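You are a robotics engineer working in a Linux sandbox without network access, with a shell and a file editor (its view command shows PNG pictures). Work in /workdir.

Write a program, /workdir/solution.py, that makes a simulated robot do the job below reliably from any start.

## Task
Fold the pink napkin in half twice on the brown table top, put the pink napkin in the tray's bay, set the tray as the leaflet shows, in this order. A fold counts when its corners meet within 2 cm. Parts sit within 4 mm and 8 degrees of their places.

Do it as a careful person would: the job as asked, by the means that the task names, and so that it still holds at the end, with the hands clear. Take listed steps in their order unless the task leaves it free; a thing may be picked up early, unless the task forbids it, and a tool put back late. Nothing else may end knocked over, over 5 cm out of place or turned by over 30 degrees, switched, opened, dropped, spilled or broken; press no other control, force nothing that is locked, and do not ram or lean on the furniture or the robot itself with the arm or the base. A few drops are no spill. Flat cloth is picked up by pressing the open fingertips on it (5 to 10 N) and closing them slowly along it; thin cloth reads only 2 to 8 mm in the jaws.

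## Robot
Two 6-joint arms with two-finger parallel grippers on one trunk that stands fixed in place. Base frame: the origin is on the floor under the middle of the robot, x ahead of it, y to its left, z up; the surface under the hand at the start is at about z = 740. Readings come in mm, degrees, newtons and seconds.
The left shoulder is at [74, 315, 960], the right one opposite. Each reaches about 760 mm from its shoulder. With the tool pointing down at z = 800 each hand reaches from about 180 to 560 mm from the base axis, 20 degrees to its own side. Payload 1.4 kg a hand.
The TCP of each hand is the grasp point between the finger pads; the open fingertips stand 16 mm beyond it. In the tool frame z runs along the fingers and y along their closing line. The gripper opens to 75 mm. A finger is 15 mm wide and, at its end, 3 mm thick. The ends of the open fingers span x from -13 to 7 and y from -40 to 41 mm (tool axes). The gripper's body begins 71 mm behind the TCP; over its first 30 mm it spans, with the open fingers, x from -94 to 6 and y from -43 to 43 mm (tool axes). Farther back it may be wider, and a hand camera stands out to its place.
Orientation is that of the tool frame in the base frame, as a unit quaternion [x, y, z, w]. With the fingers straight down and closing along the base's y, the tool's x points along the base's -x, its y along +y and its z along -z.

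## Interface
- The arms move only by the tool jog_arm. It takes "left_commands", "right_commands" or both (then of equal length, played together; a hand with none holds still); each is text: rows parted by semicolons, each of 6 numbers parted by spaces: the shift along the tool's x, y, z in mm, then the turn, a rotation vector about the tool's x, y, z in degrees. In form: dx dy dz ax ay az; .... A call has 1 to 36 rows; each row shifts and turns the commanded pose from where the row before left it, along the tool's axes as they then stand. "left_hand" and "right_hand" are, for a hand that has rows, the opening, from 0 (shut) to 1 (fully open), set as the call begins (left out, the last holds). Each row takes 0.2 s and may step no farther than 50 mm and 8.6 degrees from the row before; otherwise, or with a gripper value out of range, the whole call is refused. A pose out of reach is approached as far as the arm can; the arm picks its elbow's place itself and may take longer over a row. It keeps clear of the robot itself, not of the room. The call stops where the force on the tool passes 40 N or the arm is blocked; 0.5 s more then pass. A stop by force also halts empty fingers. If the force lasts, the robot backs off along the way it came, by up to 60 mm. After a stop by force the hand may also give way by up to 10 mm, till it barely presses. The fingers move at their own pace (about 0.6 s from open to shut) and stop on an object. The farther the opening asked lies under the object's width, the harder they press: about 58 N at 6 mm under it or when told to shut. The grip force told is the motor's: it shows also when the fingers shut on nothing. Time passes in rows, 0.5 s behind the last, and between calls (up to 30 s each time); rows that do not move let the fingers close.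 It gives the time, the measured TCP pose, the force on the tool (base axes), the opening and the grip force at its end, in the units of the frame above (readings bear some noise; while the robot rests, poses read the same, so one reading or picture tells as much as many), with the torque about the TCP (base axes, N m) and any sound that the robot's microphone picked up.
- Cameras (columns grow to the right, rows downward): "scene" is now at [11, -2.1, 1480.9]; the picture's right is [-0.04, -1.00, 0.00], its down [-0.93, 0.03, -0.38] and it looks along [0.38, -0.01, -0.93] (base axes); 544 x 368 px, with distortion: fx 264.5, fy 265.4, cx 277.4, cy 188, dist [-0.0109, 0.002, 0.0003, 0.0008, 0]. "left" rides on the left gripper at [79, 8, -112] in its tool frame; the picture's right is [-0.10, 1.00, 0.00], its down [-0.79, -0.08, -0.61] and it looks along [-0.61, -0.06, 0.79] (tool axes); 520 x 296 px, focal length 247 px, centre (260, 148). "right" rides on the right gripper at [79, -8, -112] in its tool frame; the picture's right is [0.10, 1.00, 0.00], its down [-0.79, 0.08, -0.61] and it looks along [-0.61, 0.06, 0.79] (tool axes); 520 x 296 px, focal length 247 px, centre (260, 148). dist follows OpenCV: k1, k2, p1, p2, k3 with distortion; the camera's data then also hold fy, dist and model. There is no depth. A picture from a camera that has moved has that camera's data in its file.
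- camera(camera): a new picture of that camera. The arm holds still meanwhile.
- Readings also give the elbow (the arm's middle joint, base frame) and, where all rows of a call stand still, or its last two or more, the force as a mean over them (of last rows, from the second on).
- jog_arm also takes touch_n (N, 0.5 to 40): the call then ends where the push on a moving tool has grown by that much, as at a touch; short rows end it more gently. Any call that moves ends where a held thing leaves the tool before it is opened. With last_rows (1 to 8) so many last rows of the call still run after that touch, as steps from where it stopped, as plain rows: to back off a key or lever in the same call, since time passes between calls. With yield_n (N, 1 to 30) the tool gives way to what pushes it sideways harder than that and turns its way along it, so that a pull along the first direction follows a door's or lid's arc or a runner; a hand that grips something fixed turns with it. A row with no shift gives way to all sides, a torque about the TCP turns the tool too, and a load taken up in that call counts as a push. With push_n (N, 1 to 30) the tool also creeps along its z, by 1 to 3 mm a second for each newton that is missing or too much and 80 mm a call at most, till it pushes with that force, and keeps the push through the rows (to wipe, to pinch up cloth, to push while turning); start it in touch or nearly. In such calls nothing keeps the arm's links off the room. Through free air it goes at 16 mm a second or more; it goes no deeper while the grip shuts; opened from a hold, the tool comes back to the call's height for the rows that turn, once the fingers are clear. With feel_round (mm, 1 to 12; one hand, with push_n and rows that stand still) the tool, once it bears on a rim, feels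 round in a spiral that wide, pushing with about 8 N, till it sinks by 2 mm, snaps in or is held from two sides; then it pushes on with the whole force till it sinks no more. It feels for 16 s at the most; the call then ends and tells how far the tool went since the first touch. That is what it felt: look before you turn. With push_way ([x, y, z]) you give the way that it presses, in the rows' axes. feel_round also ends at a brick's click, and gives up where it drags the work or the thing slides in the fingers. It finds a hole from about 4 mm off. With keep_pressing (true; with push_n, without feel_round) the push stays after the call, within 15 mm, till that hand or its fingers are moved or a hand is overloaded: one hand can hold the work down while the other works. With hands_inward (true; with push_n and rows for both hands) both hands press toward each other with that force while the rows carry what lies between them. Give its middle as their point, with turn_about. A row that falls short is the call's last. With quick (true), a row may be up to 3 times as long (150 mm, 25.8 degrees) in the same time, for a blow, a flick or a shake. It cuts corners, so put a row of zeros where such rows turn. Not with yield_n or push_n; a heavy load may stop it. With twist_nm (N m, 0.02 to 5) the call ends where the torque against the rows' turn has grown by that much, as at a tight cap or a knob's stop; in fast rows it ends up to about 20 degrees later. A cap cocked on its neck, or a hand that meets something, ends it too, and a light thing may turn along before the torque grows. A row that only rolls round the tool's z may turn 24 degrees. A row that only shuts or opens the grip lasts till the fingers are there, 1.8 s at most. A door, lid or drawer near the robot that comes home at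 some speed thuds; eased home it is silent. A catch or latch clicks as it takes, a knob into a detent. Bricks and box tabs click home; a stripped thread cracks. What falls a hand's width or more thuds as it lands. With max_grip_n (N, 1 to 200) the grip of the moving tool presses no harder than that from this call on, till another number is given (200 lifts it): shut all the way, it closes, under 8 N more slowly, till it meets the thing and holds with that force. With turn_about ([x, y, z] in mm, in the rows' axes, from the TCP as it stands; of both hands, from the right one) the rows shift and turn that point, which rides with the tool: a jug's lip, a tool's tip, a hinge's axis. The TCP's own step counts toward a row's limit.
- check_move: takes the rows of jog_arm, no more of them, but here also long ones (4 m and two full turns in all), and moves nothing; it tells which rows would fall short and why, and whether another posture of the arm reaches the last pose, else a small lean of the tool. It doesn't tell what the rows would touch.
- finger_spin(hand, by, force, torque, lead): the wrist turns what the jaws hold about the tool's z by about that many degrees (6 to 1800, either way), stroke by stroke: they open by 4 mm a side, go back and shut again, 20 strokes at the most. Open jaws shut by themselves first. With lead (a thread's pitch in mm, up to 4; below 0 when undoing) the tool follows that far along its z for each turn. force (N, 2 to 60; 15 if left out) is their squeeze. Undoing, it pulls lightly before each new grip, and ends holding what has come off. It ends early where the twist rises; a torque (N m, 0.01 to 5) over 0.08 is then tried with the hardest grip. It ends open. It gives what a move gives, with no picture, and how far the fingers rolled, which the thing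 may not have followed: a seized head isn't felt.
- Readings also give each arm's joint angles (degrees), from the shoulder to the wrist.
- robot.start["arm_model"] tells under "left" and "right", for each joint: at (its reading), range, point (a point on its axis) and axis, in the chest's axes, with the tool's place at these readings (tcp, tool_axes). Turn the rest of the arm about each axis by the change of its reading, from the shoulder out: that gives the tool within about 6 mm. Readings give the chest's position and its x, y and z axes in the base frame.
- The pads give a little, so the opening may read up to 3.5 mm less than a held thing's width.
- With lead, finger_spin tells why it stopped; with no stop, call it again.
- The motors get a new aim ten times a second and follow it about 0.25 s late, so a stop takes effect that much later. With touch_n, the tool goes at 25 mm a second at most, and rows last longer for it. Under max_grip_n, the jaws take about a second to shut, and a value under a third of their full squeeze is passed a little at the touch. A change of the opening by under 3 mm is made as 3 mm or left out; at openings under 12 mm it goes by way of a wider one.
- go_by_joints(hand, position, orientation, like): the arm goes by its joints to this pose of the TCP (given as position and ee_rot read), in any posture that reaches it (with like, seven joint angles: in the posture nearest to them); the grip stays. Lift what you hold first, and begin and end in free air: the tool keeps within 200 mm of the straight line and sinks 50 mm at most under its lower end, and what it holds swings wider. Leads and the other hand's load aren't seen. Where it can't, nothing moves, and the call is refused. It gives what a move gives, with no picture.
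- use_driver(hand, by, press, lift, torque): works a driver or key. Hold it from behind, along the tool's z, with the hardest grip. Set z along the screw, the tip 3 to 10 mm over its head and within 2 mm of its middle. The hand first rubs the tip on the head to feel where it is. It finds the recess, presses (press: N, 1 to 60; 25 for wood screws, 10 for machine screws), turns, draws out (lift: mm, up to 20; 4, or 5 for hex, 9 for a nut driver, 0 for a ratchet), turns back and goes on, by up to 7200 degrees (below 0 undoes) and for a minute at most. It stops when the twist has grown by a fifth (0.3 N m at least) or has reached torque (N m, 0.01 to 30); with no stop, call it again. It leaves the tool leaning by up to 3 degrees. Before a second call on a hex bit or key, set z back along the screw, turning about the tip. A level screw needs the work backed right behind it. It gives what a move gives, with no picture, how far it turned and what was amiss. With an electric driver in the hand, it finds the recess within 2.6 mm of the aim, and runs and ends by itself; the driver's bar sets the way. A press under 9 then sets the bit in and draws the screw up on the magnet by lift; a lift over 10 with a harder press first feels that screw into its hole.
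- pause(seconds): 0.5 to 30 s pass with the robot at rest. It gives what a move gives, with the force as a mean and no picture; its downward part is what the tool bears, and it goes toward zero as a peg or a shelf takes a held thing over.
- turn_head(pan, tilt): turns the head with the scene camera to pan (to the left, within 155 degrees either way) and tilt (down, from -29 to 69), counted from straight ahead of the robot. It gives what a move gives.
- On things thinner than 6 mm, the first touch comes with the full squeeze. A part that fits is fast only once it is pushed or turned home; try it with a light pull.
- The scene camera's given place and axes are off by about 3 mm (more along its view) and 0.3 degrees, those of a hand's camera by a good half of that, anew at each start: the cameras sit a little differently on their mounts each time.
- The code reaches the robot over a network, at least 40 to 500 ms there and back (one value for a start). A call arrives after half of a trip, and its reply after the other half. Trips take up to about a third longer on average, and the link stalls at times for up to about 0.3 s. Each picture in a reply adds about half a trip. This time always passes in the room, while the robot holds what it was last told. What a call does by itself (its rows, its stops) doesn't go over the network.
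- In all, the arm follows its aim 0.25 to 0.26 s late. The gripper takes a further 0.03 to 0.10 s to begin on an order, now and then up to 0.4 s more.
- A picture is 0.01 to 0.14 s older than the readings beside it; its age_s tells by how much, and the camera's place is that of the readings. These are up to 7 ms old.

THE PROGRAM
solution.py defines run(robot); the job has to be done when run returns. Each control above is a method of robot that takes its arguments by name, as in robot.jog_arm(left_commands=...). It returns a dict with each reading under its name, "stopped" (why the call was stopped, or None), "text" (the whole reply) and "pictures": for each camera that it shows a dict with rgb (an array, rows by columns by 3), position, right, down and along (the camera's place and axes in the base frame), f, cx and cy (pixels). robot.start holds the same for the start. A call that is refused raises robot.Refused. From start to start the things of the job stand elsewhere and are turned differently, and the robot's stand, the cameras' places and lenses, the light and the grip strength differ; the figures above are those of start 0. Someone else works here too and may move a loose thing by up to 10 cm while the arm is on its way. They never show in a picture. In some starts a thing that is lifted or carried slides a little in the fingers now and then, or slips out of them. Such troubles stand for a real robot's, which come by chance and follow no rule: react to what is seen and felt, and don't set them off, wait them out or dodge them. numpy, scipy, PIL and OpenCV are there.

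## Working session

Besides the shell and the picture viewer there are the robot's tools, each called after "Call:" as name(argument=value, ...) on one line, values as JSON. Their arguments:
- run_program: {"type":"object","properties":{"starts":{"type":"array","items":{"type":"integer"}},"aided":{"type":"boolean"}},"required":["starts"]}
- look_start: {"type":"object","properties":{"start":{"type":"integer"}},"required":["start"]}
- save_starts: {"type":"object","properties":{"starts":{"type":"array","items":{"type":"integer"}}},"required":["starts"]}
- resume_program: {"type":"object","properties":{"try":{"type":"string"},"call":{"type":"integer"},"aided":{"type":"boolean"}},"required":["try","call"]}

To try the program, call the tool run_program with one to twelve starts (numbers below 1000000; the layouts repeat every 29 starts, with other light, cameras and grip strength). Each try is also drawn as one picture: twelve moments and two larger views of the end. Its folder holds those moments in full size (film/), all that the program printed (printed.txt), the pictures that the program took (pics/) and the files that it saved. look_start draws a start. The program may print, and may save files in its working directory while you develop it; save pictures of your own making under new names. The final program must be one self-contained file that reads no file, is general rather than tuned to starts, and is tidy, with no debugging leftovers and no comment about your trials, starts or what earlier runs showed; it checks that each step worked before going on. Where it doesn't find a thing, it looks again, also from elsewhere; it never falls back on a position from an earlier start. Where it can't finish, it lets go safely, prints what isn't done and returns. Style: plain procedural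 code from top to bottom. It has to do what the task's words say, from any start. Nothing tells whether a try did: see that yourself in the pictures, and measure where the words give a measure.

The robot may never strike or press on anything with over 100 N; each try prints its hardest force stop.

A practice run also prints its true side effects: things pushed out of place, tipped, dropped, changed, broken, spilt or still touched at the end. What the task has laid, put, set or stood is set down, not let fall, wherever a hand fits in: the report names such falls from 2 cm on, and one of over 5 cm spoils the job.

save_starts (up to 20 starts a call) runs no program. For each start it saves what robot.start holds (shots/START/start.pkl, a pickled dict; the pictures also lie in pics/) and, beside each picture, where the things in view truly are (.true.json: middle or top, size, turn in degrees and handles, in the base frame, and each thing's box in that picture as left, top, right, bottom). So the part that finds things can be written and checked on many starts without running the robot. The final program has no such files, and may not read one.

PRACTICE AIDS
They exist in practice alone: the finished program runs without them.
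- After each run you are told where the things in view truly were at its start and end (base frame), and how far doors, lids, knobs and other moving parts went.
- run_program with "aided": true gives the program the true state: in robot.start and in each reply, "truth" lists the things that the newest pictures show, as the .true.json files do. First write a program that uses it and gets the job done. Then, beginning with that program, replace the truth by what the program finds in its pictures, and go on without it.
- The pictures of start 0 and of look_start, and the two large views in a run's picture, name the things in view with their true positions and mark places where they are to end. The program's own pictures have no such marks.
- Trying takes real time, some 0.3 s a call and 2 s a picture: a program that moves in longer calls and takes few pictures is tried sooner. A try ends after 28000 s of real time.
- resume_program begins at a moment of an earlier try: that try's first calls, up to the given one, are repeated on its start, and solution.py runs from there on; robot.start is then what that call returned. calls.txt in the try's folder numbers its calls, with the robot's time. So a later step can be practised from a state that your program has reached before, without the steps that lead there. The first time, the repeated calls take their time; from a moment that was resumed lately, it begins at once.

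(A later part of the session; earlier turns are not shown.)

```bash
cd /workdir/dev; cat src/40_napkin.py
```

```text
# ---------------------------------------------------------------- the napkin: what all steps share

NAPKIN = 324.0
PINCH_WIDTH = 50.0
FLAP = 48.0


def flat_pose(point, yaw):
    return shift([point[0], point[1], TABLE]) @ turn(Z, yaw)


def napkin_outline():
    """Points on the napkin's outline, as far as the head camera sees it."""
    view = look('scene')
    return on_plane(view, napkin_edge(view), TABLE + 2)


def find_napkin():
    for _ in range(3):
        park_both()
        outline = napkin_outline()
        if len(outline) > 60:
            return outline
    raise Mishap('the napkin is not to be seen')


def expect_napkin(outline):
    """Make sure that the napkin still lies within this outline."""
    gaps = norm(napkin_outline()[:, None] - outline, axis=-1).min(1)
    dbg('still', len(gaps), np.percentile(gaps, 75) if len(gaps) else -1)  # DEV
    if len(gaps) > 30 and np.percentile(gaps, 75) > 10:
        raise Mishap('the napkin has been moved')


def edge_at(points, axis, way, low=-999, high=999):
    """Where an outline ends along an axis, going this way, between two values of the other axis."""
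    reach = way * points[(points[:, 1 - axis] > low) & (points[:, 1 - axis] < high), axis]
    return way * np.median(reach[reach > np.percentile(reach, 97) - 14]) if len(reach) > 3 else np.nan


def sure(*measures):
    if np.isnan(measures).any():
        raise Mishap('an edge of the napkin is not to be seen')
    return measures


def napkin_frame(outline):
    """The level pose in the middle of the near edge, with the napkin's depth and width."""
    frame = flat_pose(outline.mean(0), (cv2.minAreaRect(outline[:, :2].astype(np.float32))[2] + 45) % 90 - 45)
    for _ in range(2):
        local = carried(inv(frame), outline)
        right, left = (edge_at(local, Y, way) for way in (-1, 1))
        inner = (right + left) / 2
        nears = sure(edge_at(local, X, -1, right, inner), edge_at(local, X, -1, inner, left))
        skew = np.degrees(2 * (nears[0] - nears[1]) / (left - right))
        frame = frame @ shift([np.mean(nears), inner, 0]) @ turn(Z, skew)
    return frame, edge_at(carried(inv(frame), outline), X, 1), left - right


def tip_pose(point, yaw, pitch):
    """The tool pose whose fingertips touch down at this point."""
    pose = tool_pose(point, yaw, pitch)
    lean = (UP @ pose[..., :3, :3])[..., :1]
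    return pose @ shift(np.array([1.5, 0, 0]) - FINGERTIP + np.clip(lean / 0.1, -1, 1) * [7.5, 0, 0])


def fingertips(hand):
    return place_of(tool(hand) @ shift(FINGERTIP - [1.5, 0, 0]))


def leaning(pose, toward, angle):
    """The pose with the hand leant over toward a heading, about its fingertips."""
    tip = shift(place_of(pose @ shift(FINGERTIP))) @ turn(Z, toward)
    return tip @ turn(Y, angle) @ inv(tip) @ pose


def eased(hand, path):
    """The path with the hand leant toward its shoulder wherever the joints need that."""
    tilts, back = np.arange(0, 56, 4), bearing(hand, place_of(path)) + 180
    slack = np.minimum(leeway(hand, leaning(path, back, tilts[:, None])), 8)
    need = gaussian_filter1d(maximum_filter1d(tilts[slack.argmax(0)], 7).astype(float), 1.3)
    return leaning(path, back, need)


def room_for_both(paths, width=12):
    apart = gap_between(*(body_points(hand, paths[hand][::2], width) for hand in SIDE)).min()
    return min(apart - 12, *(clearance(hand, paths[hand][::2], width, table=20, other=paths[OTHER[hand]][::2]).min()
                             for hand in SIDE))


def room_on_table(frame, low, high):
    """How far a patch keeps from the table's edge and from all that stands on the table."""
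    points = carried(frame, np.array(list(product(*np.linspace(low, high, 12).T, [8]))))
    gaps = [gap_to_edge(points), gap_to_fittings(points)]
    return np.min(gaps + [gap_to_thing(thing, points) for thing in WORLD.things])


def approach(hand, pose, width, height=25):
    reach_for(hand, raised(pose, height), 1.5, max_grip_n=200, **{hand + '_hand': width / JAWS})


def lift_off(hands, height=22):
    for hand in hands:
        ARM[hand].push = np.zeros(3)
    follow({hand: line(tool(hand), raised(tool(hand), height), count=5) for hand in hands}, free=False)
    for hand in hands:
        renew_aim(hand)


def holds_cloth(hand):
    return 1.0 < ARM[hand].width < 14


def expect_cloth(*hands):
    if not all(map(holds_cloth, hands)):
        raise Mishap('the fingers have missed the napkin')


def draw_off(width, ways):
    """Open the fingers to this width and take them off the cloth by way of these shifts."""
    jog({hand: np.zeros((3, 6)) for hand in ways}, **{hand + '_hand': width / JAWS for hand in ways})
    follow({hand: lines([ARM[hand].goal] + [shift(by) @ ARM[hand].goal for by in way], 7)
            for hand, way in ways.items()})


# ---------------------------------------------------------------- turning it over, and the first fold

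def pinch(grips, force):
    """Press the open fingertips on the cloth and close them along it."""
    follow({hand: line(tool(hand), raised(grip, 8), count=4) for hand, grip in grips.items()})
    follow({hand: line(raised(grip, 8), raised(grip, -2), count=4) for hand, grip in grips.items()}, free=False)
    for hand in grips:
        ARM[hand].push = -force * UP
    follow({hand: [raised(grip, -2)] for hand, grip in grips.items()}, free=False)
    jog({hand: np.zeros((14, 6)) for hand in grips}, push_n=force, **{hand + '_hand': 0.0 for hand in grips})
    lift_off(grips, 12)
    r4('pinched')  # DEV


def pinch_with_both(grips):
    """A hand that misses tries again with another opening, while the other one keeps its hold."""
    pinch(grips, 7)
    for width, inward in ((60, 0), (42, 5), (68, 9)):
        missed = {hand: grip @ shift([-inward, 0, 0]) for hand, grip in grips.items() if not holds_cloth(hand)}
        for hand, grip in missed.items():
            glide(hand, raised(grip, 25), 6, within=2, **{hand + '_hand': width / JAWS})
        if missed:
            pinch(missed, 9)
    expect_cloth(*grips)


def line_across(outline, row):
    """The level pose in the middle of the line this far from the near edge, and the line's length."""
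    near, _, width = napkin_frame(outline)
    local, ends = carried(inv(near), outline), []
    for side in (1, -1):
        x = edge_at(local, X, -1, *sorted(side * (width / 2 - np.array([14, 50])))) + row
        ends.append(sure(x, edge_at(local, Y, side, x - 25, x + 25), 0))
    left, right = carried(near, np.array(ends))
    return flat_pose((left + right) / 2, heading(left - right) - 90), norm(left - right)


def lay_paths(start, end, width, keys, lean, pitches):
    """Paths that lift the napkin by a line across it and lay it down again, this line leading.

    The keys are (x from the end, height, rows) on the way.
    """
    paths = {}
    for (hand, side), pitch in zip(SIDE.items(), pitches):
        grip = tip_pose([0, side * (width / 2 - 11), 1], -90 * side, pitch)
        held = leaning(shift([0, side * max(2, 160 - width / 2), 0]) @ grip, 180, lean)
        poses = [start @ raised(grip, 12)] + [end @ shift([x, 0, height]) @ held for x, height, _ in keys]
        legs = [line(*leg, count=key[2]) for *leg, key in zip(poses, poses[1:], keys)]
        paths[hand] = np.concatenate([[start @ grip], eased(hand, np.concatenate(legs))])
    return paths


def plan_lay(start, ends, width, keys_to, leans, pitches):
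    """The paths to the first of these ends that leave the hands room."""
    choices = []
    for hand, side in SIDE.items():
        grips = start @ tip_pose(np.tile([0, side * (width / 2 - 11), 1.0], (len(pitches), 1)), -90 * side, pitches)
        room = clearance(hand, grips, PINCH_WIDTH, table=20, other=parking_pose(OTHER[hand]))
        choices.append(pitches[(room > 7) & (leeway(hand, grips) > 4)])
    pairs = sorted(product(choices[0], choices[1][:2]), key=norm)
    for end, lean, pair in product(ends[:8], leans, pairs):
        paths = lay_paths(start, end, width, keys_to(end), lean, pair)
        if room_for_both(paths) > 7:
            dbg('lay', pose_step(end)[[0, 1, 5]], np.array(pair), lean, keys_to(end)[1][0])  # DEV
            return paths
    raise Crowded('the hands have no room beside the napkin')


def lift_and_lay(outline, paths, last_rows):
    """Before the last rows the hands stop, so that the napkin hangs still."""
    for hand, path in paths.items():
        approach(hand, path[0], PINCH_WIDTH)
    expect_napkin(outline)
    pinch_with_both({hand: path[0] for hand, path in paths.items()})
    follow({hand: path[1:-last_rows] for hand, path in paths.items()})
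    r4('hang')  # DEV
    follow({hand: path[-last_rows:] for hand, path in paths.items()})
    r4('laid')  # DEV


def places_to_lay(near, goal_x, low, high, rate):
    """Level poses in line with the napkin whose patch has room, the best rated first."""
    ends = [near @ shift([goal_x - near[0, 3] + x, y, 0]) @ turn(Z, yaw)
            for x, y, yaw in product(range(-40, 81, 20), range(-8, 25, 8), (0, -heading(near[:3, 0])))]
    rooms = np.array([room_on_table(end, low, high) for end in ends])
    rated = [(rate(end) + min(room, 15), end) for end, room in zip(ends, rooms) if room > -2]
    return [end for _, end in sorted(rated, key=lambda entry: -entry[0])]


def turn_napkin_over(pitches):
    """Its corners nest best when the folds are made from its other side."""
    outline = find_napkin()
    start, width = line_across(outline, FLAP)
    hang = NAPKIN - FLAP - PINCH_WIDTH / 2
    goal_x = max(WORLD.table[0] - TABLE_HALF[0] + 22 + hang, 520)
    dbg('line', pose_step(start)[[0, 1, 5]], width)  # DEV

    def keys_to(end):
        return ((start[0, 3] - end[0, 3] + 80, hang + 45, 20), (-hang - 50, hang + 45, 10),
                (-hang - 35, hang + 10, 6), (-40, 14, 27), (0, 7, 6))

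    ends = places_to_lay(start, goal_x, (-hang - 5, -width / 2), (22, width / 2),
                         lambda end: -0.2 * abs(end[0, 3] - goal_x))
    lift_and_lay(outline, plan_lay(start, ends, width, keys_to, (0, 15, 30), pitches), 33)
    draw_off(16, {hand: ([12, 0, 3], [12, 0, 48]) for hand in SIDE})


def first_fold(pitches):
    outline = find_napkin()
    start, width = line_across(outline, NAPKIN / 2)
    dbg('line', pose_step(start)[[0, 1, 5]], width, 'depth', napkin_frame(outline)[1])  # DEV

    def keys_to(end):
        trail = np.clip(WORLD.leaflet[0, 3] - end[0, 3] - 5, 165, 220)
        return ((start[0, 3] - end[0, 3], 185, 12), (trail, 176, 10), (0.88 * trail, 160, 5),
                (0.72 * trail, 147, 5), (0.42 * trail, 80, 9), (0, 7, 15))

    def rate(end):
        return min(hold_room(end @ shift([-10, -width / 2, 0])), 14) - 0.1 * abs(end[0, 3] - 385)

    ends = places_to_lay(start, 380, (-14, -width / 2), (NAPKIN / 2, width / 2), rate)
    lift_and_lay(outline, plan_lay(start, ends, width, keys_to, (30, 15), pitches), 34)
    draw_off(16, {hand: ([-30, 0, 3], [-30, 0, 48]) for hand in SIDE})


# ---------------------------------------------------------------- the second fold

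# Where the left hand takes the strip, from the right end of its crease, and where the right hand
# takes it, from the corners at that end: (across, along).
CREASE_HOLD, CORNER_HOLD = np.array([16.0, 36, 0]), np.array([-28.0, 22, 0])
LAST_ROWS = 8


def scoop_pose(point, yaw, lean, width, swing=0):
    """The hand on its side, with its lower fingertip at this point."""
    pose = tool_pose(point, yaw, lean, 90) @ turn(Y, swing) @ shift([1.5, width / 2, -16])
    return raised(pose, point[2] - carried(pose, finger_points(width, -1))[:, 2].min())


def hold_poses(strip, corner=(155, 0, 0)):
    """Where the left hand scoops the crease, and where the right one goes under the end and stops."""
    return (strip @ scoop_pose(CREASE_HOLD, -20, 40, 30),
            strip @ scoop_pose([55, CORNER_HOLD[1] + 6, 0], 102, 40, 50, -15),
            strip @ scoop_pose(corner + CORNER_HOLD, 102, 40, 50, -15))


def hold_room(strip):
    crease, entry, corner = hold_poses(strip)
    left = np.array([shift(-30 * strip[:3, 0]) @ crease, crease])
    right = np.array([shift(-30 * strip[:3, 1] + 8 * UP) @ entry, corner])
    return min(clearance(hand, poses, 40, table=20, other=parking_pose(OTHER[hand])).min()
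               for hand, poses in zip(SIDE, (left, right)))


def feel_table(hand, pose):
    """Touch down at a pose on the table. Gives how much higher the table seems there."""
    follow({hand: line(tool(hand), raised(pose, -10), count=8)}, free=False)
    return carried(tool(hand), finger_points(ARM[hand].width, -1))[:, 2].min() - TABLE


def slide_to(hand, goal):
    """Slide a fingertip along the table, making up for what friction holds it back."""
    aim, path = goal, line(tool(hand), goal, 5)
    for _ in range(4):
        jammed = not follow({hand: path}, free=False)
        miss = np.minimum(place_of(goal - tool(hand)), [99, 99, 0])
        dbg('  slide', miss, ARM[hand].force)  # DEV
        if norm(miss) < 2.5:
            return
        aim = raised(goal, 1.5) if jammed else shift(np.clip(0.7 * miss, -6, 6)) @ aim
        path = [aim]


def clamp(hand, pose, width):
    """Bring the upper finger down on what lies on the lower one."""
    follow({hand: line(pose, pose @ shift([0, 6 - width / 2, 0]), count=3)}, free=False, **{hand + '_hand': 12 / JAWS})
    open_to(hand, 0, 4)
    expect_cloth(hand)


def scoop(hand, pose, width, run_up, least=0.0):
    """Slide the lower finger under a crease and take it; go deeper if the fingers hold too few layers."""
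    pose = raised(pose, feel_table(hand, shift(-run_up) @ pose) + 2)
    slide_to(hand, pose)
    clamp(hand, raised(pose, 1), width)
    if ARM[hand].width < least:
        dbg('  again', ARM[hand].width)  # DEV
        open_to(hand, 12)
        follow({hand: line(ARM[hand].goal, pose, count=3)}, free=False, **{hand + '_hand': width / JAWS})
        pose = shift(10 * unit(run_up)) @ pose
        slide_to(hand, pose)
        clamp(hand, raised(pose, 1), width)
    return pose


def corner_of(points, near, ways):
    """The outermost corner of an outline near a point, looking these ways along x and y."""
    close = points[norm(points[:, :2] - near[:2], axis=1) < 45]
    if len(close) < 8:
        return None
    reach = close[:, :2] @ ways
    return (close[reach > reach.max() - 3].mean(0) + [*ways, 0]) * [1, 1, 0]


def take_strip_end(outline, strip, corner):
    """The left hand lifts the crease, so that the right one gets under both layers of the end."""
    across, along = strip[:3, 0], strip[:3, 1]
    crease, entry, corner = hold_poses(strip, corner)
    approach('left', shift(-30 * across) @ crease, 30, 18)
    expect_napkin(outline)
    scoop('left', crease, 30, 30 * across)
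    r4('crease')  # DEV
    held = tool('left')
    glide('left', shift(42 * UP + 12 * along + 10 * across) @ leaning(held, heading(along), 30), 8)
    start = shift(-32 * along + 8 * UP) @ entry
    approach('right', start, 50)
    follow({'right': lines([tool('right'), start, raised(entry, 3)], 7)})
    height = feel_table('right', entry) + 2
    glide('right', raised(entry, height), 6)
    follow({'right': line(tool('right'), raised(corner, height), count=16),
            'left': line(tool('left'), raised(held, 4), count=16)})
    clamp('right', raised(corner, height), 50)
    r4('corner')  # DEV


def carry_path(hand, strip, goal):
    """An arc over the strip's middle. The left hand rolls, as when turning a page, as far as its wrist allows."""
    start, angles, yaw = fingertips(hand), np.linspace(0, np.pi, 37)[1:], heading(strip[:3, 0])
    shares = 0.35 * (1 - np.cos(angles)) + 0.3 * angles / np.pi
    points = start + np.outer(shares, goal - start) + np.outer((0.35 * norm(goal - start) - 20) * np.sin(angles), UP)
    if hand == 'left':
        rolls = np.arange(-75, -44, 5)
        slack = leeway(hand, tool_pose(np.tile(goal + 25 * UP, (len(rolls), 1)), yaw - 20, 42, rolls))
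        roll, turned = rolls[np.minimum(slack, 9).argmax()], np.clip((angles / np.pi - 0.05) / 0.73, 0, 1)
        poses = tool_pose(points, yaw - 20, 40 + 15 * np.sin(angles), 90 + (roll - 90) * turned)
    else:
        poses = tool_pose(points, yaw + 102, 40 - 25 * shares, 90) @ turn(Y, -15)
    return eased(hand, poses @ shift([1.5, 0, 0] - FINGERTIP))


def second_fold():
    outline = find_napkin()
    near = napkin_frame(outline)[0]
    local = carried(inv(near), outline)
    right, left = sure(*(edge_at(local, Y, way, 40, 140) for way in (-1, 1)))
    crease, far = sure(*(edge_at(local, X, way, right + 12, right + 50) for way in (-1, 1)))
    strip = near @ shift([crease - 4, right, 0])
    across, along = strip[:3, 0], strip[:3, 1]
    corner = np.array(sure(far - crease + 4, edge_at(local, Y, -1, far - 40, far - 8) - right, 0))
    dbg('strip', pose_step(strip)[[0, 1, 5]], 'corner', corner[:2], corner_of(carried(inv(strip), outline), corner, (1, -1)), left - right, 'c', carried(inv(strip), C())[:, :2].ravel().astype(int))  # DEV
    take_strip_end(outline, strip, corner)
    holds = {hand: carried(inv(strip), fingertips(hand)[None])[0] - corner for hand in SIDE}

    # Pull the strip taut and toward the right arm.
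    pull = np.clip(strip[1, 3] + NAPKIN - 110, 22, 110)
    follow({hand: lines([tool(hand), raised(tool(hand), 25), shift(35 * UP - (pull + more) * along) @ tool(hand)], 7)
            for hand, more in zip(SIDE, (0, 10))})
    expect_cloth(*SIDE)

    # Stop before the last stretch, to see the corners that are to be met.
    guess = np.array([corner[0] - 5, left - right - pull - 13, 0])
    goals = carried(strip, guess + [[holds['left'][0], -56, 24], [holds['right'][0] + 1, -5 - holds['right'][1], 12]])
    paths = {hand: carry_path(hand, strip, goal) for hand, goal in zip(SIDE, goals)}
    follow({hand: path[:-LAST_ROWS] for hand, path in paths.items()})
    view = look('right')
    target = corner_of(carried(inv(strip), on_plane(view, napkin_edge(view), TABLE + 2)), guess, (1, 1))
    dbg('end', target, 'guess', guess[:2], 'c', carried(inv(strip), C())[:, :2].ravel().astype(int), 'holds', holds['left'][:2], holds['right'][:2])  # DEV
    change = strip[:3, :3] @ (0 * UP if target is None else target - guess)
    changes = shift(np.outer(np.minimum(np.arange(1, LAST_ROWS + 1) / 5, 1), change))
    follow({hand: changes @ path[-LAST_ROWS:] for hand, path in paths.items()})
    expect_cloth(*SIDE)
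    r4('landed')  # DEV
    dbg('tips', I(fingertips('right') - C()[0]), I(fingertips('left') - C()[0]), 'miss', *[I(fingertips(h) - g - change) for h, g in zip(SIDE, goals)])  # DEV
    draw_off(14, {'left': (-32 * across + 8 * UP, -36 * across + 50 * UP)})
    r4('alone')  # DEV
    draw_off(24, {'right': (11 * UP, 50 * UP)})
    look('right')  # DEV


# ---------------------------------------------------------------- into the bay

BAY_X = -35.0


def drag_path(grip, goal):
    """Low over the tray's wall, so that the napkin trails flat behind its crease."""
    way = unit(place_of(goal - grip) * [1, 1, 0])
    keys = [grip, shift(36 * UP + 30 * way) @ grip, shift((36 - TRAY_FLOOR) * UP - 50 * way) @ goal, goal]
    return eased('right', lines(keys, 9))


def put_napkin_in_bay():
    """The left hand holds the napkin down while the right one scoops its crease."""
    outline = find_napkin()
    find_tray_again(look('scene'))
    frame = flat_pose(outline.mean(0), heading(WORLD.tray[:3, 0]))
    local = carried(inv(frame), outline)
    near, far = (edge_at(local, X, way) for way in (-1, 1))
    crease = frame @ shift(sure((near + far) / 2, edge_at(local, Y, -1, near + 50, far - 50), 0))
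    dbg('quarter', place_of(crease), far - near, edge_at(local, Y, 1) - edge_at(local, Y, -1))  # DEV
    anchor, grip = crease @ tip_pose([0, 114, 0], -90, 25), crease @ scoop_pose([0, 40, 0], 90, 52, 50)
    along = crease[:3, 1]
    approach('left', anchor, 0, 40)
    approach('right', shift(-56 * along) @ grip, 50, 18)
    expect_napkin(outline)
    follow({'left': line(tool('left'), raised(anchor, 4), 6)}, free=False)
    ARM['left'].push = -4 * UP
    follow({'left': [raised(anchor, 4)]}, free=False)
    grip = scoop('right', grip, 50, 56 * along, least=3.2)
    r4('scooped')  # DEV
    lift_off(['left'], 50)

    goal = WORLD.tray @ shift([BAY_X, -85, TRAY_FLOOR + 3]) @ inv(crease) @ grip @ shift([0, -19, 0])
    follow({'right': drag_path(tool('right'), goal)})
    r4('there')  # DEV
    open_to('right', 16)
    there = ARM['right'].goal
    way_out = [there, shift(14 * UP - 40 * along) @ there, shift(66 * UP - 46 * along) @ there]
    follow({'right': eased('right', lines(way_out, 6))})
    WORLD.bay_top = 36.0
```

```bash
cd /workdir/dev; cat src/50_parts.py
```

```text
# ---------------------------------------------------------------- planning a grip

# How a thing is held: heights on its axis, angles of the hand to that axis, and how far toward the
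# fingertips it sits, each with the best first. The second table serves to stand a lying thing up,
# the third to move it as it lies.
HOLDS = {'flute': ((58, 50, 66, 78), (35, 40, 30, 45, 20, 50, 60, 10), (0,)),
         'sleeve': ((42, 36), (30, 20, 40, 10, 0, 48, 55, 62), (0, 8)),
         'bottle': ((156,), (20, 10, 30, 0, 40, 50, 60, 70), (0,)),
         'vase': ((45, 36), (35, 45, 25, 15, 0, 55), (0,)),
         'rose': ((106,), (55, 50, 60, 65), (6,))}
RAISING = {'flute': ((60, 72), (50, 58, 42), (0,)), 'sleeve': ((28,), (50, 42, 58), (0,)),
           'bottle': ((72, 86), (62, 70, 54), (0,)), 'vase': ((38,), (50, 57, 42), (2,)),
           'rose': HOLDS['rose']}
SQUARE_ON = (88, -88, 103, -73, 73, -103, 118, -58, 58, -118, 133, -43, 43, -133)
ACROSS = {'flute': ((58, 72, 44), SQUARE_ON, (0,)), 'sleeve': ((22,), SQUARE_ON, (0,)),
          'bottle': ((62, 80), SQUARE_ON, (0,)), 'vase': ((30,), SQUARE_ON, (3,)),
          'rose': ((62, 48, 30), (83, -83, 98, -68, 68, -98, 113, -53, 53, -113, 125, -40, 40, -125), (9,))}
SPINS = turn(Z, np.arange(0, 360, 10))
BACK_OFF = 85.0
HOVER = 17.0


def girth(kind, grip):
    """The opening with which the fingers hold a thing."""
    if kind == 'rose':
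        return 30.0 if grip[2, 3] > 95 else 2 * radius_at(kind, 0)
    return 2 * radius_at(kind, grip[2, 3] + np.linspace(-12, 40 * abs(grip[2, 2]), 14)).max()


def grip_pose(height, angle, out):
    """The tool's pose in the frame of the thing that it holds."""
    return tool_pose([0, 0, height], 0, angle) @ shift([4, 0, -out])


def rim_shows(poses, load, middle, radius):
    """What share of a hole's rim the hand's camera sees from each pose, past its load and all else."""
    rim, shares = middle + radius * level(np.arange(0, 360, 15)), []
    for pose in poses:
        rays = carried(inv(pose), rim) - CAMERA
        seen = in_sight(Record(pose=pose @ shift(CAMERA)), rim + UP, also=[Record(kind=load.kind, pose=pose @ load.pose)])
        shares.append((seen & (np.arctan2(-rays[:, 0], rays[:, 2]) > np.radians(7.5))).mean())
    return np.array(shares)


def best_poses(hand, thing, poses, grip, width, rises):
    """Tool poses for this grip on a thing at any of these poses, with their ratings and rooms."""
    tools = (poses[:, None] @ SPINS @ grip).reshape(-1, 4, 4)
    order = np.repeat(np.arange(len(poses)), len(SPINS))
    ends = tools, raised(tools, rises[-1]), tools @ shift([0, 0, -BACK_OFF])
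    slack = np.min([leeway(hand, end) for end in ends], 0)
    usable = (slack > 3) & (tools[:, 2, 2] < -0.2) & (abs(tools[:, 2, 1]) < 0.35)
    tools, order, slack = tools[usable], order[usable], slack[usable]
    ways = [tools @ shift([0, 0, -back]) for back in (0, 25, 55, BACK_OFF)]
    ways += [raised(tools, rise) for rise in rises]
    room = clearance(hand, np.array(ways), width, but=[thing], table=13, fittings=10,
                     other=parking_pose(OTHER[hand])).min(0)
    twist = abs(joints_for(hand, tools)[:, 4:] - [90, 0]).sum(1)
    rating = np.minimum(room, 12) + 0.2 * np.minimum(room, 25) + 0.3 * np.minimum(slack, 12)
    return tools, rating - 0.02 * twist - 0.1 * order - 20 * abs(tools[:, 2, 1]), room


def plan_move(hand, thing, goals, holds, rise=25, hole=None):
    """The grip, and the tool poses at which to take a thing and to set it down at one of the goals."""
    plans = []
    for choice in product(*map(enumerate, holds[thing.kind])):
        ranks, hold = np.transpose(choice)
        grip = grip_pose(*hold)
        load = Record(kind=thing.kind, pose=inv(grip))
        held = load_balls(load)
        if held[held[:, 0] > -100, 2].min() < -67 or not len(goals):
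            continue
        for spare in (24, 13):
            width = min(girth(thing.kind, grip) + spare, JAWS)
            takes, rating, room = best_poses(hand, thing, thing.pose[None], grip, width, [25])
            if room.max(initial=0) > 9:
                break
        if room.max(initial=0) < 3:
            continue
        puts, put_rating, put_room = best_poses(hand, thing, goals, grip, girth(thing.kind, grip) + 8, [rise / 2, rise])
        if put_room.max(initial=0) > 1:
            if hole:
                shows = rim_shows(raised(puts, 20 + HOVER), load, place_of(goals[0]) + 20 * UP, hole)
                put_rating += 30 * np.minimum(shows, 0.4)
            plans.append(Record(hand=hand, grip=grip, width=width, take=takes[rating.argmax()],
                                goal=puts[put_rating.argmax()] @ inv(grip), room=room[rating.argmax()],
                                score=rating.max() + put_rating.max() - ranks @ [1.5, 1, 4] + 0.1 * spare))
    return max(plans, key=lambda plan: plan.score, default=None)


def free_spots(thing, around, reach=100):
    """Places on the table near a point that are clear of everything else, the best first."""
    spots = cells(around[:2] - reach, around[:2] + reach, 25).reshape(-1, 3)
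    gaps = [gap_to_edge(spots) + 20, gap_to_fittings(spots + 10 * UP)]
    gaps += [gap_to_thing(other, spots + 10 * UP) for other in WORLD.things if other is not thing]
    room = np.min(gaps, 0)
    stretch = np.maximum(spots[:, 0] - 560, 0)
    order = (norm(spots[:, :2] - around[:2], axis=1) + 1.5 * stretch - 5 * np.minimum(room, 90)).argsort()
    return spots[order][room[order] > 68]


def lying_poses(thing, spots):
    return np.array([lying_pose(thing.kind, spot, yaw) for spot in spots for yaw in range(0, 360, 30)])


def relay_point():
    """Where both hands reach."""
    return np.array([max(WORLD.table[0] - TABLE_HALF[0] + 120, 400), WORLD.tray[1, 3] + 270, TABLE])


# ---------------------------------------------------------------- taking and setting down

def load_pose(hand):
    return tool(hand) @ ARM[hand].load.pose


def foot(hand):
    return place_of(load_pose(hand))


def move_load(hand, poses, **options):
    follow({hand: np.array(poses) @ inv(ARM[hand].load.pose)}, free=False, **options)


def lower(hand, aim, drop, lag=4.5):
    """Let the tool down in small steps, in line with a pose, until it lags because something bears it."""
    height, lags = tool(hand)[2, 3], []
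    while height > aim[2, 3] - drop:
        height -= 2.5
        follow({hand: [raised(aim, height - aim[2, 3])]}, free=False, onward=True)
        lags.append(tool(hand)[2, 3] - height)
        if lags[-1] > min(lags) + lag:
            break
    dbg('  lags', np.array(lags))  # DEV


def take(thing, plan):
    """Look at a thing from close by, take it and lift it a little."""
    hand, arm, before = plan.hand, ARM[plan.hand], thing.pose
    show_plan(thing, plan)  # DEV
    reach_for(hand, plan.take @ shift([0, 0, -BACK_OFF]), 3, max_grip_n=60, **{hand + '_hand': plan.width / JAWS})
    agree, thing.shown = refit([look(hand)], thing), np.inf
    dbg('confirm %.2f' % agree, place_of(thing.pose - before))  # DEV
    if agree < 0.3:
        raise Mishap('the %s is not where it was' % thing.kind)
    grip = thing.pose @ inv(before) @ plan.take
    lowest = carried(grip, hand_balls(plan.width)[:, :3])[:, 2].min() - TABLE - ground_at(place_of(grip)[None])[0]
    grip = raised(grip, max(0, 1 - lowest))
    glide(hand, grip @ shift([0, 0, -24]), 12, within=2)
    if thing.kind == 'rose' and lowest < 5:
        glide(hand, raised(grip, 6), 5)
        lower(hand, grip, 14)
        follow({hand: [raised(tool(hand), 1)]}, free=False)
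    else:
        glide(hand, grip, 5, free=upright(thing))
    open_to(hand, 0, 9)
    width = girth(thing.kind, plan.grip)
    dbg('gripped', arm.width, 'of', width)  # DEV
    if not max(2, width - 9) < arm.width < width + 6:
        raise Mishap('the fingers have missed the %s' % thing.kind)
    held = inv(tool(hand)) @ thing.pose @ inv(before) @ plan.take @ inv(plan.grip)
    held[1, 3] -= place_of(held @ shift([0, 0, plan.grip[2, 3]]))[1]
    arm.load = Record(kind=thing.kind, pose=held, thing=thing, width=arm.width)
    forget(thing)
    lifted = raised(tool(hand), 18)
    glide(hand, lifted, 5)
    settle({hand: lifted}, 4)


def fit_load(hand, views):
    """See how the load sits in the hand. It may slide between the pads and swing about their middle."""
    load, held = ARM[hand].load, load_pose(hand)
    pivot = tool(hand) @ turn(Y, np.degrees(np.arctan2(load.pose[0, 2], load.pose[2, 2])))
    fits = []
    for swing, slide in ((0, 0), (0, -14), (14, 0), (-14, 0), (28, 0), (-28, 0)):
        start = nudged(held, pivot, np.array([0, 0, slide, 0, swing, 0]))
        pose, agree = fit_thing(views, load, start, [2.5, 1.2, 5, 1, 4, 1], pivot)
        fits.append((np.nan_to_num(agree) - 0.1 * bool(fits), pose))
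        if fits[-1][0] > 0.5:
            break
    agree, pose = max(fits, key=lambda fit: fit[0])
    dbg('  load %.2f' % agree, len(fits), place_of(pose - held), 'tilt', np.degrees(np.arcsin(pose[:2, 2])))  # DEV
    if agree > 0.3:
        load.pose = inv(tool(hand)) @ pose


def let_go(hand, spare=10):
    """Open the fingers a little and draw them back."""
    arm = ARM[hand]
    open_to(hand, arm.width + spare, 5)
    backs = tool(hand) @ shift(np.arange(8, BACK_OFF + 4, 8)[:, None] * -UP)
    follow({hand: eased(hand, backs) if leeway(hand, backs).min() < 1 else backs}, free=False)
    renew_aim(hand)


def release(hand, pose, seat=None):
    """Leave the load at a pose and make sure that it stays there."""
    thing, ARM[hand].load = ARM[hand].load.thing, None
    follow({hand: [tool(hand)]}, free=False)
    thing.pose, thing.shown = pose, np.inf
    WORLD.things.append(thing)
    let_go(hand)
    view = look(hand)
    agree = refit([view], thing)
    tell_left(thing, pose, agree, seat)  # DEV
    if agree < 0.3 and seat is None:
        raise Mishap('the %s has not stayed where it was put' % thing.kind)
    thing.shown = 0
    if seat is not None:
        thing.pose, thing.seat = pose, seat


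def set_down(hand, goal):
    load = ARM[hand].load
    reach_for(hand, raised(goal, 16) @ inv(load.pose), 3)
    fit_load(hand, [look(hand)])
    glide(hand, raised(goal, 6) @ inv(load.pose), 3.5, free=False)
    lower(hand, goal @ inv(load.pose), 14)
    release(hand, goal)


def move_thing(thing, plan):
    take(thing, plan)
    set_down(plan.hand, plan.goal)


def plan_aside(thing, spots):
    """A plan to move a thing to one of these spots, standing or lying as it does."""
    if upright(thing):
        return plan_move('left', thing, shift(spots[:12]), HOLDS)
    return plan_move('left', thing, lying_poses(thing, spots[:12:2]), ACROSS)


def plan_closer(thing):
    """A plan to stand a thing, or else to lay it, where the right hand can take it."""
    spots = free_spots(thing, relay_point() - (0 if upright(thing) else np.array([30, 20, 0])))
    hands = sorted(SIDE, key=lambda hand: norm(middle_of(thing) - root(hand)))
    for hand in hands * (thing.kind != 'rose'):
        plan = plan_move(hand, thing, shift(spots[:3]), HOLDS if upright(thing) else RAISING)
        if plan:
            return plan
    if upright(thing):
        return None
    grip, goals = grip_pose(*(values[0] for values in RAISING[thing.kind])), lying_poses(thing, spots[:12:2])
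    rated = np.array([best_poses('right', thing, goal[None], grip, 60, [25])[1].max(initial=0) for goal in goals])
    choices = [goals[np.argsort(-rated)[:min(14, (rated > 10).sum())]]]
    if norm((middle_of(thing) - relay_point())[:2]) > 100:
        choices.append(goals)
    return next(filter(None, (plan_move(hand, thing, goals, ACROSS) for goals in choices for hand in hands)), None)


def free_of_neighbour(thing):
    """Move the neighbour away that keeps the hands from a thing."""
    things = WORLD.things
    neighbours = [other for other in loose_things() if other is not thing and other.kind != 'block']
    for other in sorted(neighbours, key=lambda other: norm(middle_of(other) - middle_of(thing)))[:3]:
        forget(other)
        helps, WORLD.things = plan_closer(thing), things
        spots = free_spots(other, middle_of(other), 250)
        spots = spots[np.minimum(norm(spots - middle_of(thing), axis=1), norm(spots - relay_point(), axis=1)) > 170]
        plan = helps and plan_aside(other, spots)
        if plan:
            return move_thing(other, plan)
    raise Mishap('no hand can take the %s' % thing.kind)


def clear_around_napkin(margin):
    """Move the parts that lie on the napkin, or stand this close beside it, farther off."""
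    for _ in range(6):
        near, depth, width = napkin_frame(find_napkin())

        def gap(points):
            return gap_to_box(near, [-200, -width / 2, -99], [max(depth, 300) + 25, width / 2, 300], points)

        close = [thing for thing in loose_things() if thing.kind != 'block'
                 and gap(surface_points(thing)).min() < margin + {'rose': 12, 'bottle': 40}.get(thing.kind, 0)]
        for thing in sorted(close, key=lambda thing: (not upright(thing), gap(middle_of(thing)))):
            spots = free_spots(thing, middle_of(thing), 400)
            plan = plan_aside(thing, spots[(gap(spots) > margin + 85 + 30 * (thing.kind == 'bottle')) & (carried(inv(near), spots)[:, Y] > 0)])
            if plan:
                move_thing(thing, plan)
                break
        else:
            return


# ---------------------------------------------------------------- setting the tray

# The leaflet's steps: the thing, its hole, how high over the hole's floor it rests and enters,
# and by how much its rounded foot looks farther off than it is.
STEPS = [Record(kind=kind, hole=hole, rest=rest, rim=rim, beyond=beyond) for kind, hole, rest, rim, beyond in (
    ('sleeve', 'sleeve', 0, 20, 2.1), ('bottle', 'sleeve', 4, 44, 0), ('vase', 'vase', 0, 20, 1.3),
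    ('rose', 'vase', 14, 84, 0), ('flute', 'left flute', 0, 20, 1.2), ('flute', 'right flute', 0, 20, 1.2))]


def seat_pose(step, height):
    return WORLD.tray @ shift([HOLE_X, HOLES[step.hole][0], TRAY_FLOOR + height])


def sighting(view, point, across, along):
    """A point with the weight that a picture gives it: more across the line of sight than along it."""
    ray = unit(point - place_of(view.pose))
    return point, (np.eye(3) - np.outer(ray, ray)) / across ** 2 + np.outer(ray, ray) / along ** 2


def fuse(sightings):
    return np.linalg.solve(sum(weight for _, weight in sightings), sum(weight @ point for point, weight in sightings))


def without_load(view, lift=0.0):
    return hide(view, [Record(kind=ARM['right'].load.kind, pose=raised(load_pose('right'), lift))])


def see_hole(step, mouth):
    """Fit the right hand's load and find its hole, in one picture. Also gives how much of the rim shows.

    The rim is masked while the load is fitted, or it would pass for the load's foot.
    """
    view, radius = look('right'), HOLES[step.hole][1]
    rail = hide(view, WORLD.things)
    point, share = find_hole(without_load(rail, 10), mouth, radius)
    rim = covered(view, point + radius * level(np.arange(0, 360, 12)[:, None] + [0, 12]), 2)
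    view.hidden = view.hidden | (rim & ~without_load(rail, 10).hidden & (share > 0.14))
    fit_load('right', [view])
    point, share = find_hole(without_load(rail), mouth, radius)
    dbg('  hole %.2f' % share, point - mouth)  # DEV
    return sighting(view, point, 0.4, 50), share


def sight_hole(step, mouth, seen):
    """A list with the best sighting of a hole so far. Where too little of it shows, look from aside."""
    sight, share = see_hole(step, mouth)
    if share > 0.3 or (seen and share > 0.14 and norm(sight[0] - mouth) < 5):
        return [sight]
    if seen:
        return seen
    load, start = ARM['right'].load, raised(tool('right'), mouth[2] + HOVER - foot('right')[2])
    offsets = np.array(list(product((0, 15, 28), (-36, -22, 22, 36), (0, 14))))
    poses = shift(offsets @ turn(Z, heading(start[:3, 2]))[:3, :3].T) @ start
    room = clearance('right', poses, load.width, load, table=13)
    rating = rim_shows(poses, load, mouth, HOLES[step.hole][1]) - 0.002 * norm(offsets, axis=1)
    sights = [(share, sight)]
    for pose in poses[room > 4][np.argsort(-rating[room > 4])[:2]]:
        glide('right', pose, 8)
        sights.append(see_hole(step, mouth)[::-1])
        glide('right', start, 8)
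        if sights[-1][0] > 0.3:
            break
    share, sight = max(sights, key=lambda entry: entry[0])
    if share < 0.14:
        raise Mishap('the place for the %s is not to be seen' % step.kind)
    return [sight]


def sight_holder(step, mouth, seen):
    """A list with the best sighting so far of the mouth of the sleeve or the vase.

    The left hand looks on from the side. The load in its picture tells how the two arms differ.
    """
    load, views = ARM['right'].load, [look('right'), look('left')]
    view, holder = views[1], next(thing for thing in WORLD.things if thing.kind == step.hole)
    view.hidden |= covered(view, [carried(tool('right'), np.array(list(product((-22, 22), repeat=3))))])
    pose, agree = fit_thing([view], load, load_pose('right'), [6, 6, 6, 2, 4, 2], tool('right'))
    dbg('  watch %.2f' % agree, place_of(pose) - foot('right'))  # DEV
    if not agree > 0.3:
        fit_load('right', views[:1])
        return seen
    offset = place_of(tool('right') - pose @ inv(load.pose))
    view.pose = shift(offset) @ view.pose
    fit_load('right', views)
    fits = [fit_thing([without_load(view)], holder, shift(guess - step.rim * UP), [6, 6, 5, 0.7, 0.7, 0.7], shift(guess))
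            for guess in (mouth, place_of(seat_pose(step, step.rim)) + offset)]
    pose, agree = max(fits, key=lambda fit: np.nan_to_num(fit[1]))
    dbg('  holder %.2f' % agree, place_of(pose @ shift(step.rim * UP)) - mouth)  # DEV
    return [sighting(view, place_of(pose @ shift(step.rim * UP)), 0.4, 6)] if agree > 0.22 else seen


def run_up(goal, lead):
    """The joints stick, so come down on a pose from above, again and again until it is met.

    lead is how far the command has to lie beside the goal; gives what it has become.
    """
    for attempt in range(5):
        aim = shift(lead) @ goal
        move_load('right', [*line(load_pose('right'), raised(aim, 26), 10), *line(raised(aim, 26), aim, 4.5)])
        miss = foot('right') - place_of(goal)
        dbg('  run up', miss)  # DEV
        if norm(miss[:2]) < 1.0 + 0.15 * attempt:
            break
        lead = lead - miss * [1, 1, 0.4] * (0.9 if attempt == 0 else 0.6)
    return lead


def wobble(aim, angle):
    """Rock the load round on its foot under a light push, so that it works its way into a hole."""
    centre = raised(aim, foot('right')[2] - aim[2, 3])
    swings = np.interp(np.arange(28), [-1, 3, 18, 27], [0, angle, angle, 0])[:, None] * level(45 * np.arange(28))
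    ARM['right'].push = -2 * UP
    move_load('right', nudged(centre, centre, np.c_[0 * swings, swings]))
    ARM['right'].push = np.zeros(3)


def sink_in(step, mouth, aim):
    """Let the load down into a mouth, as long as it makes headway. Gives whether it is home."""
    for _ in range(3):
        lower('right', aim @ inv(ARM['right'].load.pose), step.rim - step.rest + 12)
        tell_depth('low', step, mouth, aim)  # DEV
        depth = mouth[2] - foot('right')[2]
        if depth > 0.75 * (step.rim - step.rest) + 3 * (step.kind == 'bottle'):
            return True
        wobble(aim, np.degrees(1.6 / radius_at(step.kind, 10)) * (step.kind != 'rose'))
        tell_depth('wob', step, mouth, aim)  # DEV
        if mouth[2] - foot('right')[2] < depth + 2:
            break
    return False


def roomy_spin(step, mouth, spin):
    """This spin of the load, or the nearest other one, at which the hand has room all the way in."""
    load, way = ARM['right'].load, shift(mouth + np.outer((step.rest - step.rim, 0, HOVER), UP))
    for change in (0, 10, -10, 20, -20, 30, -30):
        room = clearance('right', way @ turn(Z, spin + change) @ inv(load.pose), load.width, table=13, fittings=12)
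        if room.min() > (0 if change else -4):
            return spin + change
    raise Mishap('the %s has swung too far in the fingers' % step.kind)


def insert(step, spin):
    """Put the right hand's load into its place, turned about its own axis by spin."""
    load, into_rail = ARM['right'].load, step.kind in step.hole
    mouth = place_of(seat_pose(step, step.rim))
    known, seen, felt, lead, tries = [(mouth, np.eye(3) / 7 ** 2)], [], [], np.zeros(3), 0

    def over(point, height):
        return shift(point + height * UP) @ turn(Z, spin) @ inv(load.pose)

    reach_for('right', over(mouth, HOVER + 3), 3)
    for attempt in range(9):
        if not into_rail and (attempt == 0 or not seen):
            peek('left', mouth + 10 * UP, (0, -25, 25)[attempt % 3], 45, distance=270, room=35, slant=22)
        seen = (sight_hole if into_rail else sight_holder)(step, mouth, seen)
        mouth, ahead = fuse(known + seen + felt), level(heading(tool('right')[:3, 2]))
        tell_aim(step, mouth, ahead)  # DEV
        spin, before = roomy_spin(step, mouth, spin), spin
        if spin != before or (not seen and attempt < 2):
            dbg('  spin', spin - before)  # DEV
        elif into_rail and (not felt or attempt == 5):
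            glide('right', over(mouth - 10 * ahead, 9), 4, free=False)
            lower('right', over(mouth - 10 * ahead, 0), 22, lag=7.5)
            tell_depth('touch', step, mouth)  # DEV
            felt = [(foot('right'), np.outer(UP, UP) / 0.3 ** 2)]
            mouth = fuse(known + seen + felt)
        else:
            # The left camera tells least along its line of sight, so that is where to search.
            search_way = level(heading(mouth - place_of(tool('left')))) * (not into_rail)
            aim = shift(mouth + step.beyond * ahead + (0, 4, -4, 8, -8)[tries % 5] * search_way) @ turn(Z, spin)
            lead, tries = run_up(raised(aim, 7), lead), tries + 1
            if sink_in(step, mouth, shift(lead) @ aim):
                seat = seat_pose(step, step.rest)
                return release('right', seat, inv(WORLD.tray) @ seat)
        glide('right', raised(tool('right'), mouth[2] + HOVER - foot('right')[2]), 5, free=False)
        glide('right', over(mouth, HOVER), 5, within=4)
    raise Mishap('the %s does not go in' % step.kind)


def set_part(step):
    for _ in range(6):
        survey()
        loose = [thing for thing in loose_things() if thing.kind == step.kind]
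        if not loose:
            raise Mishap('the %s is not to be seen' % step.kind)
        thing = min(loose, key=lambda thing: thing.pose[1, 3])
        if thing.pose[1, 3] < relay_point()[1] + 120 and upright(thing) != (step.kind == 'rose'):
            plan = plan_move('right', thing, seat_pose(step, step.rest)[None], HOLDS, step.rim - step.rest + 40,
                             HOLES[step.hole][1] if step.kind in step.hole else None)
            if plan and plan.room > 7:
                take(thing, plan)
                return insert(step, heading(plan.goal[:3, 0]))
        plan = plan_closer(thing)
        if plan:
            move_thing(thing, plan)
        else:
            free_of_neighbour(thing)
    raise Mishap('the right hand cannot take the %s' % step.kind)
```

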